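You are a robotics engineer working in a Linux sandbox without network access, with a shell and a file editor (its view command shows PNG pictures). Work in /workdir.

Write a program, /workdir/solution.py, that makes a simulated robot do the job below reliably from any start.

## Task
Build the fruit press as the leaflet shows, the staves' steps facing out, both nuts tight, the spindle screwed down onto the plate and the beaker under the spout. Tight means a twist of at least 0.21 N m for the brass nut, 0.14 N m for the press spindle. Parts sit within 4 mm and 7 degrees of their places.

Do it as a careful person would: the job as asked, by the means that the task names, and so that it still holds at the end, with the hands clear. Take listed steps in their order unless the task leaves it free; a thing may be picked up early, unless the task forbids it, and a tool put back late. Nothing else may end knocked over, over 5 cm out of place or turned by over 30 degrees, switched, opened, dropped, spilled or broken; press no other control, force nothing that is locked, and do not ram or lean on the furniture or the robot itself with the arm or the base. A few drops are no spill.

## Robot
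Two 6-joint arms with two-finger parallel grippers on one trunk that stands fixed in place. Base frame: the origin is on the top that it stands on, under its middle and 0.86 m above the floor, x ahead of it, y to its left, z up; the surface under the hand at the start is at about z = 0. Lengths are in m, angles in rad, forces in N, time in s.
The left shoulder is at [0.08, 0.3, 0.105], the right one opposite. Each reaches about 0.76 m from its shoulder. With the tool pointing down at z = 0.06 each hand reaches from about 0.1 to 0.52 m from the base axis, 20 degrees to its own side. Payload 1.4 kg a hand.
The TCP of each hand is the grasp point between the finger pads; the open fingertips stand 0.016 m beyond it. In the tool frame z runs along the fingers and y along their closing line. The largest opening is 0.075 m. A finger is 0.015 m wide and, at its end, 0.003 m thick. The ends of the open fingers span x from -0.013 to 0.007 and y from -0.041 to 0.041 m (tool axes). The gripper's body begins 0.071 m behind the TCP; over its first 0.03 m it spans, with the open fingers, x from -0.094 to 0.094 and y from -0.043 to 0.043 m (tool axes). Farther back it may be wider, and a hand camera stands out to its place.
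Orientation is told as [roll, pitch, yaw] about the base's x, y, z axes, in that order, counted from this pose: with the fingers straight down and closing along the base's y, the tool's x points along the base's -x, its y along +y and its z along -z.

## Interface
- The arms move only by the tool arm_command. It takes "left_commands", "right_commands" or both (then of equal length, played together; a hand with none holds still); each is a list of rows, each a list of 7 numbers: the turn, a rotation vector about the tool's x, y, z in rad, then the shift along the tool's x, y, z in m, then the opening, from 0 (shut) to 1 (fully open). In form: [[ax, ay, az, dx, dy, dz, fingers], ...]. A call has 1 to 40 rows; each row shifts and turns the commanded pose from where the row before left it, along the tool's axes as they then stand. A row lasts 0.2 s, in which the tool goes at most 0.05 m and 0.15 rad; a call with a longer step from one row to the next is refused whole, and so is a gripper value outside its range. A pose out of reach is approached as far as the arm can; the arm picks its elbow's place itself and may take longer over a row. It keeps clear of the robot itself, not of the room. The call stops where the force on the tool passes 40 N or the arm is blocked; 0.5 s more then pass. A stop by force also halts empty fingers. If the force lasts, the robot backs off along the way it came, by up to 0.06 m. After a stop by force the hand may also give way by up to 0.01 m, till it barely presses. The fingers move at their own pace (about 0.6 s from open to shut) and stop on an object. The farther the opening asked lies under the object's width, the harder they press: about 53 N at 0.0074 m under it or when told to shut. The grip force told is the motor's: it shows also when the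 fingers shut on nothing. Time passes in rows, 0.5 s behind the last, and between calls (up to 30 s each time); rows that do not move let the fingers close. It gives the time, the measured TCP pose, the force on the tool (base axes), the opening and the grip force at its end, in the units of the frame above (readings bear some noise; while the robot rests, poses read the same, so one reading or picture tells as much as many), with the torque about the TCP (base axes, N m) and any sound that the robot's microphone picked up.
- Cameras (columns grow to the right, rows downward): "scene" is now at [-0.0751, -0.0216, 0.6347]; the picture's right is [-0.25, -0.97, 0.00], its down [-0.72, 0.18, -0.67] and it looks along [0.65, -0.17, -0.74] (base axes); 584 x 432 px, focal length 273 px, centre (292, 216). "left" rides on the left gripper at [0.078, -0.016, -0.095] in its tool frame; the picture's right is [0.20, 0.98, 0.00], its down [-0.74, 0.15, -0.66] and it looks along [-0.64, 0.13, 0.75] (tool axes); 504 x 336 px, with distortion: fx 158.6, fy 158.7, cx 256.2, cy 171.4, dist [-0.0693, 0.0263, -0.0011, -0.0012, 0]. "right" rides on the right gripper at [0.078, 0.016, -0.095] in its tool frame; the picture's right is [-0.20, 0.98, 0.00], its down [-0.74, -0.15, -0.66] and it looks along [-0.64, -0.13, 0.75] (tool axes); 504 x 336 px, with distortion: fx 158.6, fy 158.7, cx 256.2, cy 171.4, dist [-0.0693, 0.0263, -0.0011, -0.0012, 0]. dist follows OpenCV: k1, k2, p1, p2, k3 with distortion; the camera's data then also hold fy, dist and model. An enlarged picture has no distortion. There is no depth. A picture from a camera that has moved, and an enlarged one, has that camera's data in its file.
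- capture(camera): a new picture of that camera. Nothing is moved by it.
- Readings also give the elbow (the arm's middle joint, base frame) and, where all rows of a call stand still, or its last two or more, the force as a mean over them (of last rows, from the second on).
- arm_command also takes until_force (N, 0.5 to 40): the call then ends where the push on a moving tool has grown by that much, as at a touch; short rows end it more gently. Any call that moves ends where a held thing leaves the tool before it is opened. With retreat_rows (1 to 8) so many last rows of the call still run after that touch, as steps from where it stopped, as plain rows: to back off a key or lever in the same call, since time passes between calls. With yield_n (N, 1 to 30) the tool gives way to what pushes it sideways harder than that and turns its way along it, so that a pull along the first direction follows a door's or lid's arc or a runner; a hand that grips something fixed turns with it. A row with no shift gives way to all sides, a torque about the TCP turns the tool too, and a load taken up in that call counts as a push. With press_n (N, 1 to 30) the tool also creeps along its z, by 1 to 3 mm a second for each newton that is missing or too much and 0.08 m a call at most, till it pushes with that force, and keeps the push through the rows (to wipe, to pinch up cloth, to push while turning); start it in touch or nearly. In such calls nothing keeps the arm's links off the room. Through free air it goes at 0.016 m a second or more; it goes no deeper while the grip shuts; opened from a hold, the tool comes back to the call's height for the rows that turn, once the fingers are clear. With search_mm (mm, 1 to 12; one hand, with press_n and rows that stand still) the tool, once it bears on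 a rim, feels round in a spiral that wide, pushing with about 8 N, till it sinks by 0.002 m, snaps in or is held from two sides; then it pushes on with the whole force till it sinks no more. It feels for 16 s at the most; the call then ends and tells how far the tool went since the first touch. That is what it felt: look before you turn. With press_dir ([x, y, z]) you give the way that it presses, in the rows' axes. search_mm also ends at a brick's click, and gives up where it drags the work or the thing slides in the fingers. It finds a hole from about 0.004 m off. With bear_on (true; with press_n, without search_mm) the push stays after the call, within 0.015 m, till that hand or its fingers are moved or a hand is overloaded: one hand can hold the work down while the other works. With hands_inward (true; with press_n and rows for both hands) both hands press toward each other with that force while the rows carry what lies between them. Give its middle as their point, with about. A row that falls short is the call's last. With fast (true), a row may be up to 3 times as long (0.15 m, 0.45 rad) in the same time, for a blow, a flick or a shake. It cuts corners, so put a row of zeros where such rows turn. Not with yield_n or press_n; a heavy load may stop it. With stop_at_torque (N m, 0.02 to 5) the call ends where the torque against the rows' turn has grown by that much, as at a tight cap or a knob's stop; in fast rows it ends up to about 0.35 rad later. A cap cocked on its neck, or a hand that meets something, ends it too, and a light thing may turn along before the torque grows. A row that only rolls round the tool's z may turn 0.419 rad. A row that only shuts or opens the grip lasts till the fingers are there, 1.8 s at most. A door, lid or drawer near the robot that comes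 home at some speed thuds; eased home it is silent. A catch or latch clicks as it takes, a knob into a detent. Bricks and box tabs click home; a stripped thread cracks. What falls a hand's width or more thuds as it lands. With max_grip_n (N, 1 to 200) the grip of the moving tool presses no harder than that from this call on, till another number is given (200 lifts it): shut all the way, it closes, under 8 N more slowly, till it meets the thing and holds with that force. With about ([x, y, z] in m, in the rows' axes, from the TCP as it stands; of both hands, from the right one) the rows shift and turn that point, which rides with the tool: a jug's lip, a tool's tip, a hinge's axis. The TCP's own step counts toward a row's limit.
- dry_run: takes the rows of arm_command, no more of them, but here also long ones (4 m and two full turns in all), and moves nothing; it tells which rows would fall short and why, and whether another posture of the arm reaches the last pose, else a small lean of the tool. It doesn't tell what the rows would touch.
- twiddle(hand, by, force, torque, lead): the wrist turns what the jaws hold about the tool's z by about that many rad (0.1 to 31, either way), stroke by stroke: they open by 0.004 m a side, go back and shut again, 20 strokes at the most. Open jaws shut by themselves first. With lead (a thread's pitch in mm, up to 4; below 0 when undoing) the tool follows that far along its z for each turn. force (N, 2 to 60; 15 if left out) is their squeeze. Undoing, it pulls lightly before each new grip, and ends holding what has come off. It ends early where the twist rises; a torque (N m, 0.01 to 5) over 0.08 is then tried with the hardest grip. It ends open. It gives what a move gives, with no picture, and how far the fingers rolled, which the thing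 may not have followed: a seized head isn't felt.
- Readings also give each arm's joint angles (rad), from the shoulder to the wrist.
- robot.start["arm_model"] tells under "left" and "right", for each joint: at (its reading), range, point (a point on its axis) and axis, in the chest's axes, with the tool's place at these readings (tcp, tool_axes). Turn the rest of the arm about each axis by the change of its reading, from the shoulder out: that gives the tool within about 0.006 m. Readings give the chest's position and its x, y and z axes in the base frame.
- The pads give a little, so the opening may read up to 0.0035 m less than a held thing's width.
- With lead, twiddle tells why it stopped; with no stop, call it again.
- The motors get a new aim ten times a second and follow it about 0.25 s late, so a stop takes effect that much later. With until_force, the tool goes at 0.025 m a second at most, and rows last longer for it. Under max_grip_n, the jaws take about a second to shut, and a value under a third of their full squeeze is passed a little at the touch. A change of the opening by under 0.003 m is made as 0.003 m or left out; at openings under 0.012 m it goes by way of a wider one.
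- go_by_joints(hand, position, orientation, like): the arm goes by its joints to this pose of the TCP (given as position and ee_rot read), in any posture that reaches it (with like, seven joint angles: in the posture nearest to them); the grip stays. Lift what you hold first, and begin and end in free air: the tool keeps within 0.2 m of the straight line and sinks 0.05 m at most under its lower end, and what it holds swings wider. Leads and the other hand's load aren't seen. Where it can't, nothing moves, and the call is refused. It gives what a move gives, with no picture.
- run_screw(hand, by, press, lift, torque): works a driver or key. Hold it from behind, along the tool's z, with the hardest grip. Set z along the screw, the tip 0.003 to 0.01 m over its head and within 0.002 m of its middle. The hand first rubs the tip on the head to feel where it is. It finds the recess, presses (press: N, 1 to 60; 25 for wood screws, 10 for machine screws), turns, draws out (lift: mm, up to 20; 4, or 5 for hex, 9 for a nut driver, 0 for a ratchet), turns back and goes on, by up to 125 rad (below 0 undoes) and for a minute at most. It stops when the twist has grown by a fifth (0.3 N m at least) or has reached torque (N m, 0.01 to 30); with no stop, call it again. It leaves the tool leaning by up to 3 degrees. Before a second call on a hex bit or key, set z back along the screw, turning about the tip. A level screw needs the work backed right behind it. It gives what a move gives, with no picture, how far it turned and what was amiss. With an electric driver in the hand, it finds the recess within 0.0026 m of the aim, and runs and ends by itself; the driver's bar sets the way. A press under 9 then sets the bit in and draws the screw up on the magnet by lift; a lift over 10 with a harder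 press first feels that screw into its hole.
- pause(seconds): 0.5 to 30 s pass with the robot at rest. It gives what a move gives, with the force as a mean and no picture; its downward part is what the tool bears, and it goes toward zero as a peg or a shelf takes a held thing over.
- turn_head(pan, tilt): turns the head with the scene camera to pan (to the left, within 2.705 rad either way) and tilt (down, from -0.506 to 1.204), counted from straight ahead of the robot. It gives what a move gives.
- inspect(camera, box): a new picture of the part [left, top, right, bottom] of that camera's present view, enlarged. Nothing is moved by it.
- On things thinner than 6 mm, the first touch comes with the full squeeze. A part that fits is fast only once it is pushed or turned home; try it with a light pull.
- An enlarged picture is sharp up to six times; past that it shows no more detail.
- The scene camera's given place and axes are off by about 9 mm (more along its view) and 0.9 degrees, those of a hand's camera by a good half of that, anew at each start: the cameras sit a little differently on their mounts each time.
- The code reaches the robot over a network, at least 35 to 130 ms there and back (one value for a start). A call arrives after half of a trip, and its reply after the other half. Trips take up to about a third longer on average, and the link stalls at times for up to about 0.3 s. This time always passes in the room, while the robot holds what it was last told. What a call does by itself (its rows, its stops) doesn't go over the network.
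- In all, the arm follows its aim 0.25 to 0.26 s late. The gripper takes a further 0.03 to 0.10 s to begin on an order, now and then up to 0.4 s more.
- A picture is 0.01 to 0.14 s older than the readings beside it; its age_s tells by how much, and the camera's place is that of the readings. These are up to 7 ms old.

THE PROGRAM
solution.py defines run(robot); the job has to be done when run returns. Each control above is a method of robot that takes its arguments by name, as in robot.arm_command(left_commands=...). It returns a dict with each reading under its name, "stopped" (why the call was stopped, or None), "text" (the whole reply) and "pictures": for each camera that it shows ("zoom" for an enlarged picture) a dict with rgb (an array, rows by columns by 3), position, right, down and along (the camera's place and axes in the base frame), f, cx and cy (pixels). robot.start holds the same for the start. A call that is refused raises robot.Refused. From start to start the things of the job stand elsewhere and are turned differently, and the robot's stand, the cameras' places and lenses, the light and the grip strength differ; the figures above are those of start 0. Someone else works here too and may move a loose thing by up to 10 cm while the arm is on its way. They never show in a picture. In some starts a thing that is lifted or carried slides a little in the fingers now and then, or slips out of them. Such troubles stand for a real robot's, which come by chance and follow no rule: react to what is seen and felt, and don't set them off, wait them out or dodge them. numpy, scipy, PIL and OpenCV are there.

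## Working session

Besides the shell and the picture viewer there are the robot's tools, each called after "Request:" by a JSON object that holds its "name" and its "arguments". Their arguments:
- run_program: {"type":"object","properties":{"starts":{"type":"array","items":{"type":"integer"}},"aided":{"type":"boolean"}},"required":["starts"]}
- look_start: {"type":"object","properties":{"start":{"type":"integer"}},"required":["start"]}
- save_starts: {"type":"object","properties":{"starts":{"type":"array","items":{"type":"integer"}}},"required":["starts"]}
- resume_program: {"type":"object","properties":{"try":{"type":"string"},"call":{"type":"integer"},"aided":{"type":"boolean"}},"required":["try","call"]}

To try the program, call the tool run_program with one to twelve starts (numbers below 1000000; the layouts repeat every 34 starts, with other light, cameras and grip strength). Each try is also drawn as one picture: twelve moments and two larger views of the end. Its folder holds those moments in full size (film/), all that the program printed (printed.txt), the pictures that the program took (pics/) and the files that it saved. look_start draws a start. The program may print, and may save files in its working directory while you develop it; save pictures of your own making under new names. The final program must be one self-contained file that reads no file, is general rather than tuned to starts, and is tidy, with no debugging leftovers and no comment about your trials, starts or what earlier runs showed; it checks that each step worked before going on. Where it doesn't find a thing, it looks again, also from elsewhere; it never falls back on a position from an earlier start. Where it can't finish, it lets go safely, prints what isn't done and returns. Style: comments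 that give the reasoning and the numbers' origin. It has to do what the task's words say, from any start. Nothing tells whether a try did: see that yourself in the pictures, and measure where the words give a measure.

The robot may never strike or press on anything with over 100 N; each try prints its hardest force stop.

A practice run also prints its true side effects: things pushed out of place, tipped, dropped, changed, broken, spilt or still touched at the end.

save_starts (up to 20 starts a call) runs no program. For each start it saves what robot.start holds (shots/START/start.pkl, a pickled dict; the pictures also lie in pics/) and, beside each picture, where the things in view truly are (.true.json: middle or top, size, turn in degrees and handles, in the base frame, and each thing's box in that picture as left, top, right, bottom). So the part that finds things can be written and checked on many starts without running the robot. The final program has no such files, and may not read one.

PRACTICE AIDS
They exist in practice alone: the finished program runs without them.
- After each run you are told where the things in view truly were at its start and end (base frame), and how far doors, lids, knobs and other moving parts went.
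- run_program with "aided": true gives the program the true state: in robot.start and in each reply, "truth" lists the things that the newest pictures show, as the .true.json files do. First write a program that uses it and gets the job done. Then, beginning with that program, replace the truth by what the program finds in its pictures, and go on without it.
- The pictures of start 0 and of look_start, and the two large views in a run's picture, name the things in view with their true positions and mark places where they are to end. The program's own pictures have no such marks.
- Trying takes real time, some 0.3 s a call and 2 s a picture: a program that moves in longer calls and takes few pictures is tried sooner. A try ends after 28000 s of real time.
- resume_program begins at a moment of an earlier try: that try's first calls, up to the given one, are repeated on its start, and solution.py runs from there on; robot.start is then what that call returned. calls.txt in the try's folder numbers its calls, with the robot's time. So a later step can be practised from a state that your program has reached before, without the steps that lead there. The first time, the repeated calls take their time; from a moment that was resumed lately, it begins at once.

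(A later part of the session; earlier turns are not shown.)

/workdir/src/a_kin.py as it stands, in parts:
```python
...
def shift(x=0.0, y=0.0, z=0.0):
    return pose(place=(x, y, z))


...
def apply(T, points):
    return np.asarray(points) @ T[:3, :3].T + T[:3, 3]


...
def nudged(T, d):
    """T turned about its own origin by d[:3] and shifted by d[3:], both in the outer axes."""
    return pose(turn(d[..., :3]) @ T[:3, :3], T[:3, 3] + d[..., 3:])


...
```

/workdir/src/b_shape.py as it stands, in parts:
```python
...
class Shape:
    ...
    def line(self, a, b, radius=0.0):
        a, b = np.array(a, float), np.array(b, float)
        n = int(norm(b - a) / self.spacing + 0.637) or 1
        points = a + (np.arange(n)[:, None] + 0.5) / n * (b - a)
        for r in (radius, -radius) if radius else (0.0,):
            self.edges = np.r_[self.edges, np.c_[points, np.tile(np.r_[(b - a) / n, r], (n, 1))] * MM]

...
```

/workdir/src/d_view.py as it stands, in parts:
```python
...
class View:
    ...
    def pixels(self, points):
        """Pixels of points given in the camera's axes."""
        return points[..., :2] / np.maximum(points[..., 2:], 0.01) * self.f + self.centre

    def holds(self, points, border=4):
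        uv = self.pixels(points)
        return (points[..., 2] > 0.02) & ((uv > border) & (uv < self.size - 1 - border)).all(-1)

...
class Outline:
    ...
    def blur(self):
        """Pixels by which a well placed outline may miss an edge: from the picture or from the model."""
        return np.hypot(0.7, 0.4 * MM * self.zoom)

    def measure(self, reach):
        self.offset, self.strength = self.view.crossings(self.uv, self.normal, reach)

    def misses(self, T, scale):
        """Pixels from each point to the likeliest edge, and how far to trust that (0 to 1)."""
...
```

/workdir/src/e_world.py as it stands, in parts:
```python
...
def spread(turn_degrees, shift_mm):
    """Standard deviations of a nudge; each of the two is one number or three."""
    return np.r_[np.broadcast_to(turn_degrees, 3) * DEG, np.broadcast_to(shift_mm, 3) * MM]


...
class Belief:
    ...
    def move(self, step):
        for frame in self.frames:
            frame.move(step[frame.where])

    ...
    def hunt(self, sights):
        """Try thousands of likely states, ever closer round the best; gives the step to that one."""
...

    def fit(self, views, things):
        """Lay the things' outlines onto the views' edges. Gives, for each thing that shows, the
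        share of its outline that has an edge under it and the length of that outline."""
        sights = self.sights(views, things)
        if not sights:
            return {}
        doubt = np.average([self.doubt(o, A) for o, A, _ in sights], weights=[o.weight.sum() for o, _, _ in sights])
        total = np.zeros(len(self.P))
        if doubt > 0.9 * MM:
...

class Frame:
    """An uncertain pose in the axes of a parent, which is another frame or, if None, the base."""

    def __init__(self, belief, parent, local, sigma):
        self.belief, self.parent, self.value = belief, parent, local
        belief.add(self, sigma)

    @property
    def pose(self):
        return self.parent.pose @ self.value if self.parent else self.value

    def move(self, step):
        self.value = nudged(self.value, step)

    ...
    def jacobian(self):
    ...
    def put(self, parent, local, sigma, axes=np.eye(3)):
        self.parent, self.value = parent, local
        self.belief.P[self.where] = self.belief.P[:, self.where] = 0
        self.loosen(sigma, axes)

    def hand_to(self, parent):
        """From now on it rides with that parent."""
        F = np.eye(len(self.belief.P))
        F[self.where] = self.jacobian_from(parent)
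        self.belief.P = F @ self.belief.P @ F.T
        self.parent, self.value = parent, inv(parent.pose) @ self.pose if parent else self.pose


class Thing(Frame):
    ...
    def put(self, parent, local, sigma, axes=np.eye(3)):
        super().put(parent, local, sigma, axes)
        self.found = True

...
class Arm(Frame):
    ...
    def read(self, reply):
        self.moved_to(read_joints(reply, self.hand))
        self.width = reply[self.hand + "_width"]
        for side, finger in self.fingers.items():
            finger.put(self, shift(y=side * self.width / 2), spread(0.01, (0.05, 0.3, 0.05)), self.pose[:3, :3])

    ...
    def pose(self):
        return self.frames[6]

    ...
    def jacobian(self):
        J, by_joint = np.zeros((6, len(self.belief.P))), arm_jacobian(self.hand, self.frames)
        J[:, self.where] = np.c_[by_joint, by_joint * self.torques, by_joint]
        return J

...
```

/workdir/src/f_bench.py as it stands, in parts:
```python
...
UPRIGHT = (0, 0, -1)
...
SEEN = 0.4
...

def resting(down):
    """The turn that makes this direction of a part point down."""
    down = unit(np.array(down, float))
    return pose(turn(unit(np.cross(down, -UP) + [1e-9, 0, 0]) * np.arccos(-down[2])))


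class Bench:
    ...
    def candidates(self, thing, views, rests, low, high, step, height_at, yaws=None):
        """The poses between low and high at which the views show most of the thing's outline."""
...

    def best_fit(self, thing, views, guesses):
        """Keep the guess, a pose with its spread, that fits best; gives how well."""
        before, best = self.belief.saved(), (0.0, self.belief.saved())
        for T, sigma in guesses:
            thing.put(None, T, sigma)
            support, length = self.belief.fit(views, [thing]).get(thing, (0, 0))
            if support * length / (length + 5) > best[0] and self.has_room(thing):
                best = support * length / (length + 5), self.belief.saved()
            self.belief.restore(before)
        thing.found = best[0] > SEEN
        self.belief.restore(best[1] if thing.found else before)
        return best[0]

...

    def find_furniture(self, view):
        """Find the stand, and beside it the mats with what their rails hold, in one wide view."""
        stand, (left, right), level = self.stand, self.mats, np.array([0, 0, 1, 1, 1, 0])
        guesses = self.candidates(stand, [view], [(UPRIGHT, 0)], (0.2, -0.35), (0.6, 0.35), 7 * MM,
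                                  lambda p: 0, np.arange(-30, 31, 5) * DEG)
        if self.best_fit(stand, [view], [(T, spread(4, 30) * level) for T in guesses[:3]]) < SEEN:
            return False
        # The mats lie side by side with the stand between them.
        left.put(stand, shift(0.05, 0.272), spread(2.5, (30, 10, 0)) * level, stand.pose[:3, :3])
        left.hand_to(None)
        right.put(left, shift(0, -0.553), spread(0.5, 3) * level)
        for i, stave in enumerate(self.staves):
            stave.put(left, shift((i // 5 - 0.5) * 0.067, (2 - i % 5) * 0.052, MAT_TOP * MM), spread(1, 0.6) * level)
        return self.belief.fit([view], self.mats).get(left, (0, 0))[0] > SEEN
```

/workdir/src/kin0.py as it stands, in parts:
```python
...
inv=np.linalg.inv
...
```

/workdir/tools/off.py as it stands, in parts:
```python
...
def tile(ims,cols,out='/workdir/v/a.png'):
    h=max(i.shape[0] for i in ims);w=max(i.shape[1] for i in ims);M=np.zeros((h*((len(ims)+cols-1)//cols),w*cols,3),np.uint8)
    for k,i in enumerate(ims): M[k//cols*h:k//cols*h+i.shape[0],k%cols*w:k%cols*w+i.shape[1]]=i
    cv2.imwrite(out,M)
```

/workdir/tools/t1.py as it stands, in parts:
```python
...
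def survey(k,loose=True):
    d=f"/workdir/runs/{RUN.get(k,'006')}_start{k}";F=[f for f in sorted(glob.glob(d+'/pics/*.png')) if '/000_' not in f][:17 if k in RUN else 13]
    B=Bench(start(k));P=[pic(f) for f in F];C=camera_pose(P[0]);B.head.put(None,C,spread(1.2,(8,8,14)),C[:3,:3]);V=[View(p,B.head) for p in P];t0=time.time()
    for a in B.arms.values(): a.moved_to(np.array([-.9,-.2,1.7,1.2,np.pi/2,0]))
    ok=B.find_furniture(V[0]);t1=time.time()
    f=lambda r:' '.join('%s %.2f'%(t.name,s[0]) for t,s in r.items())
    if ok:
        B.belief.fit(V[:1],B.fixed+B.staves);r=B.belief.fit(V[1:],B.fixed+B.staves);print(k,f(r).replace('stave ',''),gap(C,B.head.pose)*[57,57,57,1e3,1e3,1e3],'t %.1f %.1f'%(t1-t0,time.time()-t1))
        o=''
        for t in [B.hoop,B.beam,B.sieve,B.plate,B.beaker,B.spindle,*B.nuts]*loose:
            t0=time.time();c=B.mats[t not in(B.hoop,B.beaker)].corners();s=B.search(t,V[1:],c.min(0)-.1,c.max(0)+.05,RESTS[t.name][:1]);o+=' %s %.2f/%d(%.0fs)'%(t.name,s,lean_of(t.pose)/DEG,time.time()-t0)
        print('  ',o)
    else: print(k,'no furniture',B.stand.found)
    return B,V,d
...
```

View /workdir/v/a.png

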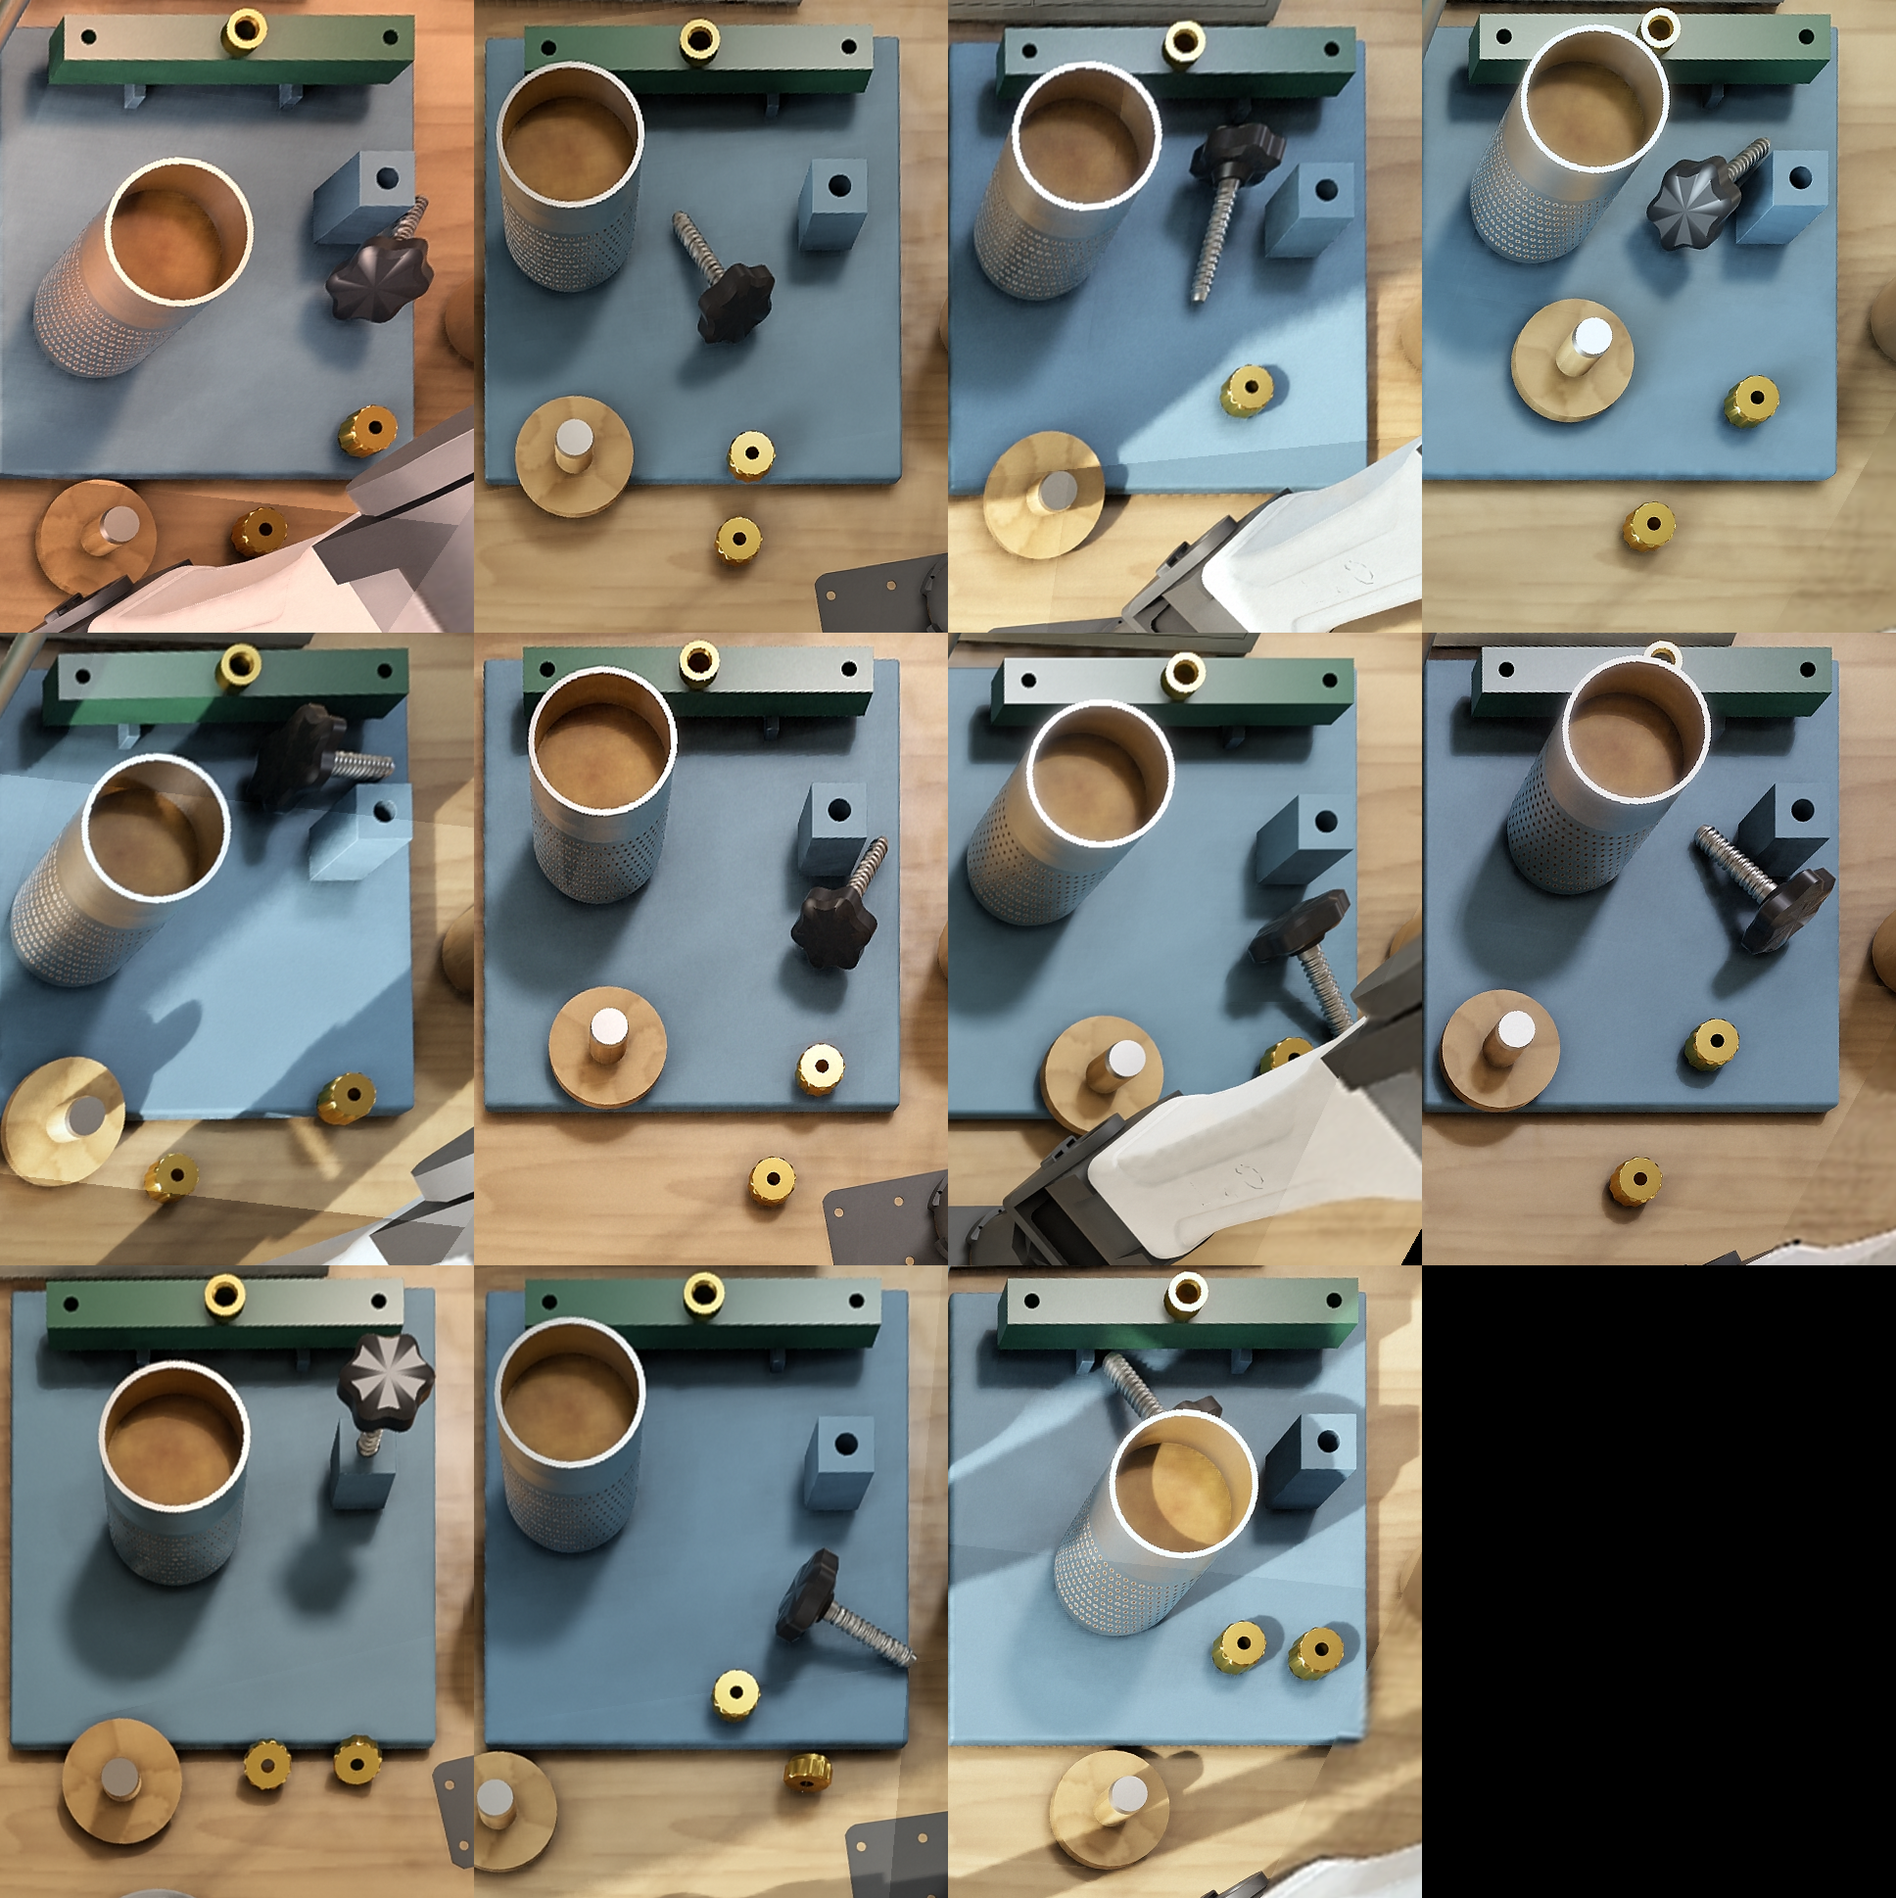

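```bash
cd /workdir/tools; export OMP_NUM_THREADS=1
python3 - <<'E'
s=open('/workdir/src/e_world.py').read()
i=s.index('    def fit(self');j=s.index('class Frame')
s=s[:i]+'''    def fit(self, views, things, faith=1.0):
        """Lay the things' outlines onto the views' edges. Gives, for each thing that shows, the
        share of its outline that has an edge under it and the length of that outline.
        With a faith under 1 the result is only a first guess, and most of the doubt stays."""
        sights = self.sights(views, things)
        if not sights:
            return {}
        doubt = np.average([self.doubt(o, A) for o, A, _ in sights], weights=[o.weight.sum() for o, _, _ in sights])
        total = np.zeros(len(self.P))
        if doubt > 0.8 * MM:
            total = self.hunt(self.sights(views, things, 0))
            self.move(total)
        for _ in range(4):
            sights = self.sights(views, things) if total.any() else sights
            step, after, support = self.refine(sights, total, faith)
            self.move(step)
            total += step
            if all(abs(o.jacobian(o.pose) @ (A @ step)).mean() < o.blur() for o, A, _ in sights):
                break
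        self.P = (after + after.T) / 2
        return {thing: (found / length, length) for thing, (found, length) in support.items()}

    def refine(self, sights, so_far, faith):
        """Robust least squares, ever stricter about which edges count."""
        used = np.flatnonzero(sum(abs(A).sum(0) for _, A, _ in sights))
        cross, step = self.P[:, used], np.zeros(len(self.P))
        for outline, _, _ in sights:
            outline.measure(int(8 * outline.blur() + 1))
        for scale in (3.5, 3.0, 2.4, 1.8, 1.4, 1.1, 1.0):
            H, pull, support = np.zeros((len(used),) * 2), np.zeros(len(used)), {}
            for outline, A, thing in sights:
                T = nudged(outline.pose, A @ step)
                miss, trust = outline.misses(T, scale * outline.blur())
                w = trust * outline.weight
                support[thing] = support.get(thing, 0) + np.array([w.sum(), outline.weight.sum()])
                # Neighbouring points share their errors, so a whole outline counts as a few dozen.
                w = w / (1 + w.sum() / 30) / (0.5 * scale * outline.blur() * thing.roughness) ** 2
                J = outline.jacobian(T)
                H += A[:, used].T @ (J.T @ (J * w[:, None])) @ A[:, used]
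                pull += A[:, used].T @ (J.T @ (w * miss))
            pull += H @ (so_far + step)[used]
            step = cross @ np.linalg.solve(np.eye(len(H)) + H @ cross[used], pull) - so_far
        return step, self.P - cross @ np.linalg.solve(np.eye(len(H)) / faith + H @ cross[used], H @ cross.T), support


'''+s[j:]
open('/workdir/src/e_world.py','w').write(s)
s=open('/workdir/src/f_bench.py').read()
s=s.replace("def best_fit(self, thing, views, guesses):","def best_fit(self, thing, views, guesses, faith=1.0):").replace("self.belief.fit(views, [thing]).get(thing, (0, 0))\n            if support","self.belief.fit(views, [thing], faith).get(thing, (0, 0))\n            if support")
i=s.index('    def find_furniture')
s=s[:i]+'''    def find_stand(self, view):
        guesses = self.candidates(self.stand, [view], [(UPRIGHT, 0)], (0.2, -0.35), (0.6, 0.35), 7 * MM,
                                  lambda p: 0, np.arange(-30, 31, 5) * DEG)
        return self.best_fit(self.stand, [view], [(T, level(4, 30)) for T in guesses[:3]], 0.005) > SEEN

    def find_mats(self, views):
        """The mats lie side by side with the stand between them; the staves stand between rails."""
        stand, (left, right), fit = self.stand, self.mats, self.belief.fit
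        fit(views, [stand], 0.02)
        left.put(stand, shift(0.05, 0.272), spread((0, 0, 2), (25, 6, 0)), stand.pose[:3, :3])
        left.hand_to(None)
        for i, stave in enumerate(self.staves):
            stave.put(left, shift((i // 5 - 0.5) * 0.067, (2 - i % 5) * 0.052, MAT_TOP * MM), level(1, 0.6))
        for faith in (0.001, 0.02):
            fit(views, [left, *self.staves], faith)
        right.put(left, shift(0, -0.545), level(0.3, 2))
        fit(views, [right], 0.02)
        support = fit(views, self.fixed + self.staves)
        return support


'''
s=s.replace('def resting(down):','''def level(turn_degrees, shift_mm):
    """The spread of a thing that stands flat on something known."""
    return spread((0, 0, turn_degrees), (shift_mm, shift_mm, 0))


def resting(down):''')
open('/workdir/src/f_bench.py','w').write(s)
s=open('t1.py').read()
s=s.replace("find_furniture","find_stand").replace("B.belief.fit(V[:1],B.fixed+B.staves);r=B.belief.fit(V[1:],B.fixed+B.staves)","r=B.find_mats(V[1:])")
open('t1.py','w').write(s)
E
cat >> off.py <<'E'
def rect(V,F,lim,s,grid=10):
    x,y=np.meshgrid(np.arange(lim[0],lim[1],1/s),np.arange(lim[3],lim[2],-1/s));o=0
    for v in V:
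        X=apply(inv(v.camera.pose)@F,np.stack([x,y,0*x],-1)*MM);uv=v.pixels(X).astype('f4');o=np.where(v.holds(X,1)[...,None],cv2.remap(v.rgb,uv[...,0],uv[...,1],cv2.INTER_CUBIC),o)
    o=o[...,::-1].clip(0,255).astype('u1');g=o.copy()
    for a in range(-1000,1000,grid):
        c=(255,255,0) if a%(5*grid) else (0,0,255);u,w=int((a-lim[0])*s),int((lim[3]-a)*s);cv2.line(g,(u,0),(u,9999),c);cv2.line(g,(0,w),(9999,w),c)
        if a%(grid*(1 if grid*s>=30 else 5))==0:
            for im in(o,g): cv2.putText(im,str(a),(u-8,10),0,.33,(0,255,255));cv2.putText(im,str(a),(0,w+3),0,.33,(0,255,255))
    return cv2.addWeighted(o,.75,g,.25,0)
E
cat > t2.py <<'E'
from t1 import *
ims=[]
for k in(0,1,3,4,5,6,7,10,11,12,14):
    B,V,d=survey(k,False)
    if k in(6,12): ims+=[rect(V,B.mats[0].pose@shift(0,-.545,.011),[-250,80,-150,150],2),rect(V,B.mats[0].pose@shift(0,-.545,.047),[-100,-20,-125,-45],7)]
    B.beam.put(B.mats[0],shift(.033,-.545,.022),level(1,5));B.belief.fit(V[1:],[B.beam]);print(B.beam.value[:2,3]*1e3)
tile(ims,2)
E
timeout 300 python3 t2.py | cut -c1-200
```

```text
0 mat 0.63 0.63 0.72 stand 0.76 0.70 0.66 0.64 0.75 0.73 0.80 0.66 0.74 mat 0.46 [ 0.8 -1.4 -0.3  1.2 -0.3 -6.9] t 0.5 1.8
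   
[  33.7 -543.7]
1 mat 0.68 0.82 0.74 0.77 0.80 0.73 0.73 0.71 0.69 stand 0.81 mat 0.46 0.79 0.70 [ 0.6 -0.  -0.1  1.9 -0.3 -4.7] t 0.6 1.6
   
[  33.  -544.2]
3 mat 0.60 0.57 stand 0.83 0.63 0.66 0.69 0.66 0.69 0.73 0.75 0.72 0.77 mat 0.25 [-0.1 -0.7  0.1  2.6 -0.  -8.1] t 0.6 1.5
   
[  33.5 -543.7]
4 stand 0.77 mat 0.66 0.59 0.63 0.66 0.67 0.74 0.74 0.70 0.67 0.79 0.81 mat 0.53 [-0.4  0.4  0.2 -6.5  0.2 16.1] t 0.5 1.4
   
[  33.9 -544.1]
5 mat 0.63 0.65 0.63 stand 0.79 0.65 0.70 0.80 0.73 0.55 0.69 0.80 0.70 mat 0.28 [-0.3 -0.8  0.1  2.6  0.  -8.5] t 0.5 1.6
   
[  34. -544.]
6 mat 0.82 0.79 0.79 0.79 0.81 0.78 0.80 0.78 0.78 0.79 stand 0.84 mat 0.62 0.77 [-0.2 -0.2  0.1  2.   0.2 -4.8] t 0.5 1.5
   
[  33.9 -544.3]
7 mat 0.67 0.72 0.82 stand 0.81 0.75 0.78 0.86 0.83 0.74 0.83 0.83 0.80 mat 0.54 [ 0.2 -0.9 -0.1 -2.2 -0.2  2.8] t 0.5 1.9
   
[  33.  -544.2]
10 mat 0.68 0.74 0.78 0.77 0.79 0.80 0.79 stand 0.78 0.82 0.84 0.77 0.84 mat 0.29 [-0.1  0.3 -0.   2.7  0.1 -4.7] t 0.5 1.6
   
[  29.1 -550.8]
11 mat 0.70 0.69 0.71 0.76 0.77 0.77 0.69 0.71 0.76 stand 0.84 mat 0.42 0.76 0.73 [ 1.3  0.6 -0.2 -0.4 -0.6  2.7] t 0.5 1.4
   
[  33.4 -544.1]
12 mat 0.70 0.60 0.68 0.70 0.72 0.69 0.63 0.65 0.67 0.77 stand 0.84 mat 0.52 0.71 [ 0.2 -0.8 -0.1  3.   0.  -8.9] t 0.5 1.5
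   
[  37.5 -540. ]
14 stand 0.80 mat 0.72 0.60 0.63 0.71 0.65 0.73 0.75 0.68 0.64 0.74 0.82 mat 0.51 [ 0.2 -0.1 -0.1  3.7 -0.1 -9.2] t 0.5 1.3
   
[  33.8 -544.2]
```

View /workdir/v/a.png

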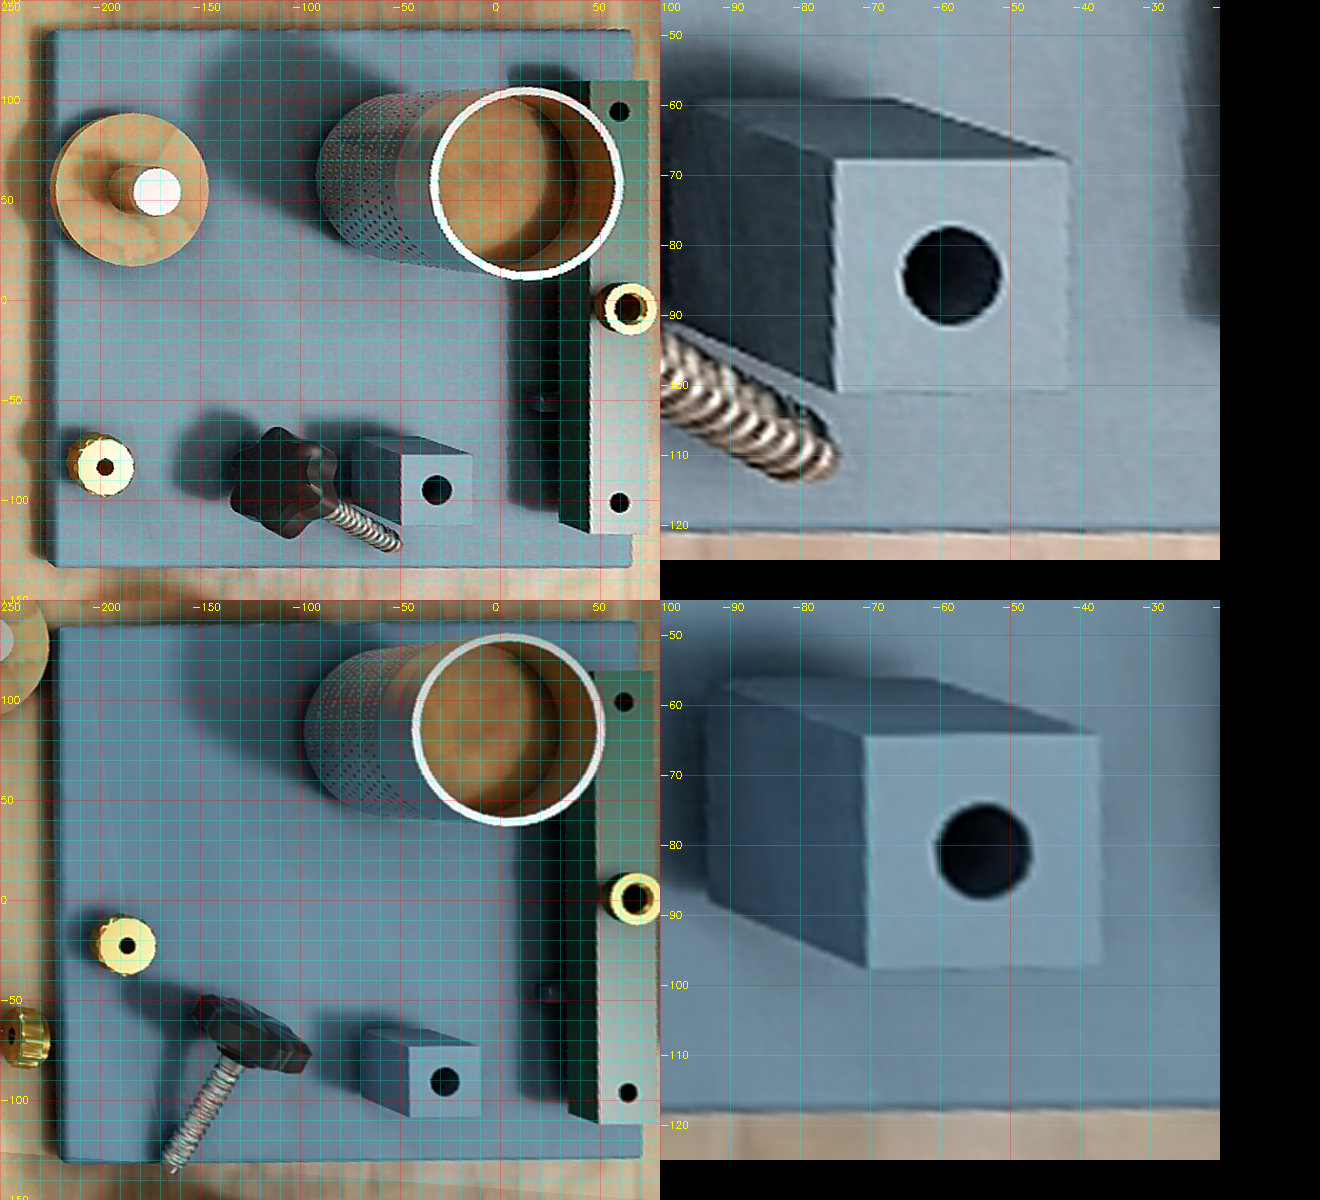

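```bash
cd /workdir; ls src tools exp; wc -l src/*.py; cat src/a_kin.py
```

```text
exp:
e1.py
e2.py
e3.py
e4.py
e5.py

src:
a_kin.py
b_shape.py
c_models.py
d_view.py
e_world.py
f_bench.py
kin0.py

tools:
an1.py
an2.py
an3.py
an4.py
an5.py
an6.py
an7.py
c10.py
feas.py
feas2.py
fitdims.py
ld.py
mont.py
off.py
pmodels.py
rect.py
sfm.py
t1.py
t2.py
watchdog.py
  183 src/a_kin.py
  178 src/b_shape.py
  244 src/c_models.py
  146 src/d_view.py
  280 src/e_world.py
  165 src/f_bench.py
   50 src/kin0.py
 1246 total
import functools
import itertools

import cv2
import numpy as np
from scipy.spatial import ConvexHull, cKDTree
from scipy.spatial.distance import cdist
from scipy.spatial.transform import Rotation

MM = 0.001
DEG = np.pi / 180
UP = np.array([0.0, 0.0, 1.0])
norm = np.linalg.norm
inv = np.linalg.inv


class Trouble(Exception):
    """A step could not be done; the message says which and why."""


# ---------------------------------------------------------------- poses

def turn(vector):
    return Rotation.from_rotvec(vector).as_matrix()


def turn_of(matrix):
    return Rotation.from_matrix(matrix).as_rotvec()


def pose(rotation=np.eye(3), place=(0, 0, 0)):
    """A pose as a 4 x 4 matrix; many of them for many rotations or places."""
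    T = np.zeros(np.broadcast_shapes(np.shape(rotation)[:-2], np.shape(place)[:-1]) + (4, 4))
    T[..., :3, :3], T[..., :3, 3], T[..., 3, 3] = rotation, place, 1
    return T


def shift(x=0.0, y=0.0, z=0.0):
    return pose(place=(x, y, z))


def about(axis, angle):
    """Turn about the x, y or z axis (0, 1, 2) as a pose; one for each angle of an array."""
    T = np.zeros(np.shape(angle) + (4, 4))
    i, j = (axis + 1) % 3, (axis + 2) % 3
    T[..., axis, axis] = T[..., 3, 3] = 1
    T[..., i, i] = T[..., j, j] = np.cos(angle)
    T[..., j, i] = np.sin(angle)
    T[..., i, j] = -T[..., j, i]
    return T


def rot_x(angle):
    return about(0, angle)


def rot_y(angle):
    return about(1, angle)


def rot_z(angle):
    return about(2, angle)


def apply(T, points):
    return np.asarray(points) @ T[:3, :3].T + T[:3, 3]


def unit(v):
    return v / np.maximum(norm(v, axis=-1, keepdims=True), 1e-12)


def nudged(T, d):
    """T turned about its own origin by d[:3] and shifted by d[3:], both in the outer axes."""
    return pose(turn(d[..., :3]) @ T[:3, :3], T[:3, 3] + d[..., 3:])


def gap(A, B):
    """The nudge that takes pose A to pose B."""
    return np.r_[turn_of(B[:3, :3] @ A[:3, :3].T), B[:3, 3] - A[:3, 3]]


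def lean_of(T):
    return np.arccos(np.clip(T[2, 2], -1, 1))


def yaw_of(T):
    return np.arctan2(T[1, 0] - T[0, 1], T[0, 0] + T[1, 1])


def wrapped(angle):
    return (angle + np.pi) % (2 * np.pi) - np.pi


# ---------------------------------------------------------------- the arms' geometry

# Link lengths and joint ranges are those of robot.start["arm_model"], without its idle third joint.
SIDE = {"left": 1, "right": -1}
UPPER_ARM, FOREARM, WRIST = 0.264, (-0.06, 0.0, 0.245), 0.0742
TOOL = np.array([0.044, 0.0, 0.166])
JOINT_LOW = np.array([-2.583, -1.536, 0.035, -1.536, 0.035, -2.059])
JOINT_HIGH = np.array([3.019, 2.059, 3.054, 1.536, 3.107, 2.059])
FINGERS_DOWN = np.diag([-1.0, 1.0, -1.0, 1.0])
# Link, rough mass in kg and its place. Only the shape of the sag matters: its size is measured.
LINK_MASSES = [(1, 1.47, (0, 0, 0.13)), (2, 0.98, (-0.054, 0, 0.12)), (3, 0.47, (0, 0, 0.055)),
               (4, 0.4, (0, 0, 0.03)), (5, 0.6, (0, 0, 0.085))]


def shoulder(hand):
    return np.array([0.06, 0.3 * SIDE[hand], 0.105])


def links(hand, q):
    """Poses of the six links and the tool; q may hold many postures."""
    s, q = SIDE[hand], np.moveaxis(np.asarray(q), -1, 0)
    steps = [shift(*shoulder(hand)) @ rot_z(-s * q[0]), shift(0.02) @ rot_y(q[1]),
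             shift(z=UPPER_ARM) @ rot_y(q[2]), shift(*FOREARM) @ rot_y(q[3]),
             shift(z=WRIST) @ rot_x(s * (np.pi / 2 - q[4])), rot_z(-s * q[5]), shift(*TOOL)]
    return list(itertools.accumulate(steps, np.matmul))


def forward(hand, q):
    return links(hand, q)[-1]


def inverse(hand, T):
    """The elbow-up posture for each tool pose, NaN where the arm is too short."""
    s, R = SIDE[hand], T[..., :3, :3]
    x, y, z = np.moveaxis(T[..., :3, 3] - R @ TOOL - shoulder(hand), -1, 0)
    heading = np.arctan2(y, x)
    M = rot_z(-heading)[..., :3, :3] @ R
    pitch = (np.arctan2(M[..., 0, 2], M[..., 2, 2]) + 1) % (2 * np.pi) - 1
    r, z = np.hypot(x, y) - 0.02 - WRIST * np.sin(pitch), z - WRIST * np.cos(pitch)
    a, b = UPPER_ARM, norm(FOREARM)
    cosine = (r * r + z * z - a * a - b * b) / (2 * a * b)
    bend = np.arccos(np.where(abs(cosine) < 1, cosine, np.nan))
    lift = np.arctan2(r, z) - np.arctan2(b * np.sin(bend), a + b * np.cos(bend))
    elbow = bend + np.arctan2(-FOREARM[0], FOREARM[2])
    return np.stack([-s * heading, lift, elbow, pitch - lift - elbow,
                     np.pi / 2 + s * np.arcsin(np.clip(M[..., 1, 2], -1, 1)),
                     -s * np.arctan2(M[..., 1, 0], M[..., 1, 1])], -1)


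def joint_room(q):
    """How far the tightest joint is from its end; negative where out of reach."""
    return np.nan_to_num(np.minimum(q - JOINT_LOW, JOINT_HIGH - q).min(-1), nan=-1.0)


def joint_axes(hand, frames):
    s = SIDE[hand]
    return np.array([k * F[..., :3, i] for F, i, k in zip(frames, (2, 1, 1, 1, 0, 2), (-s, 1, 1, 1, -s, -s))])


def arm_jacobian(hand, frames):
    """The tool's nudge for a turn of each joint."""
    axes = joint_axes(hand, frames)
    return np.c_[axes, np.cross(axes, frames[6][:3, 3] - np.array([F[:3, 3] for F in frames[:6]]))].T


def gravity_torques(hand, q, load=0.0):
    frames = links(hand, q)
    axes, origins = joint_axes(hand, frames), np.array([F[..., :3, 3] for F in frames[:6]])
    torques = np.zeros(axes.shape[:-1])
    for link, mass, place in LINK_MASSES + [(5, load, TOOL)]:
        arm = frames[link][..., :3, :] @ (*place, 1) - origins
        torques[:link + 1] += 9.81 * mass * (axes[..., 1] * arm[..., 0] - axes[..., 0] * arm[..., 1])[:link + 1]
    return np.moveaxis(torques, 0, -1)


def read_pose(reply, hand):
    rotation = Rotation.from_euler("xyz", reply[hand + "_ee_rot"]).as_matrix()
    return pose(rotation, reply[hand + "_position"]) @ FINGERS_DOWN


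def read_joints(reply, hand):
    """The joint readings, refined by the tool's position, which is told with finer steps."""
    q = np.delete(np.array(reply[hand + "_joint angles"], float), 2)
    frames = links(hand, q)
    J = arm_jacobian(hand, frames)[3:]
    miss = np.array(reply[hand + "_position"]) - frames[6][:3, 3]
    return q + J.T @ np.linalg.solve(J @ J.T + 0.01 * np.eye(3), miss)
```

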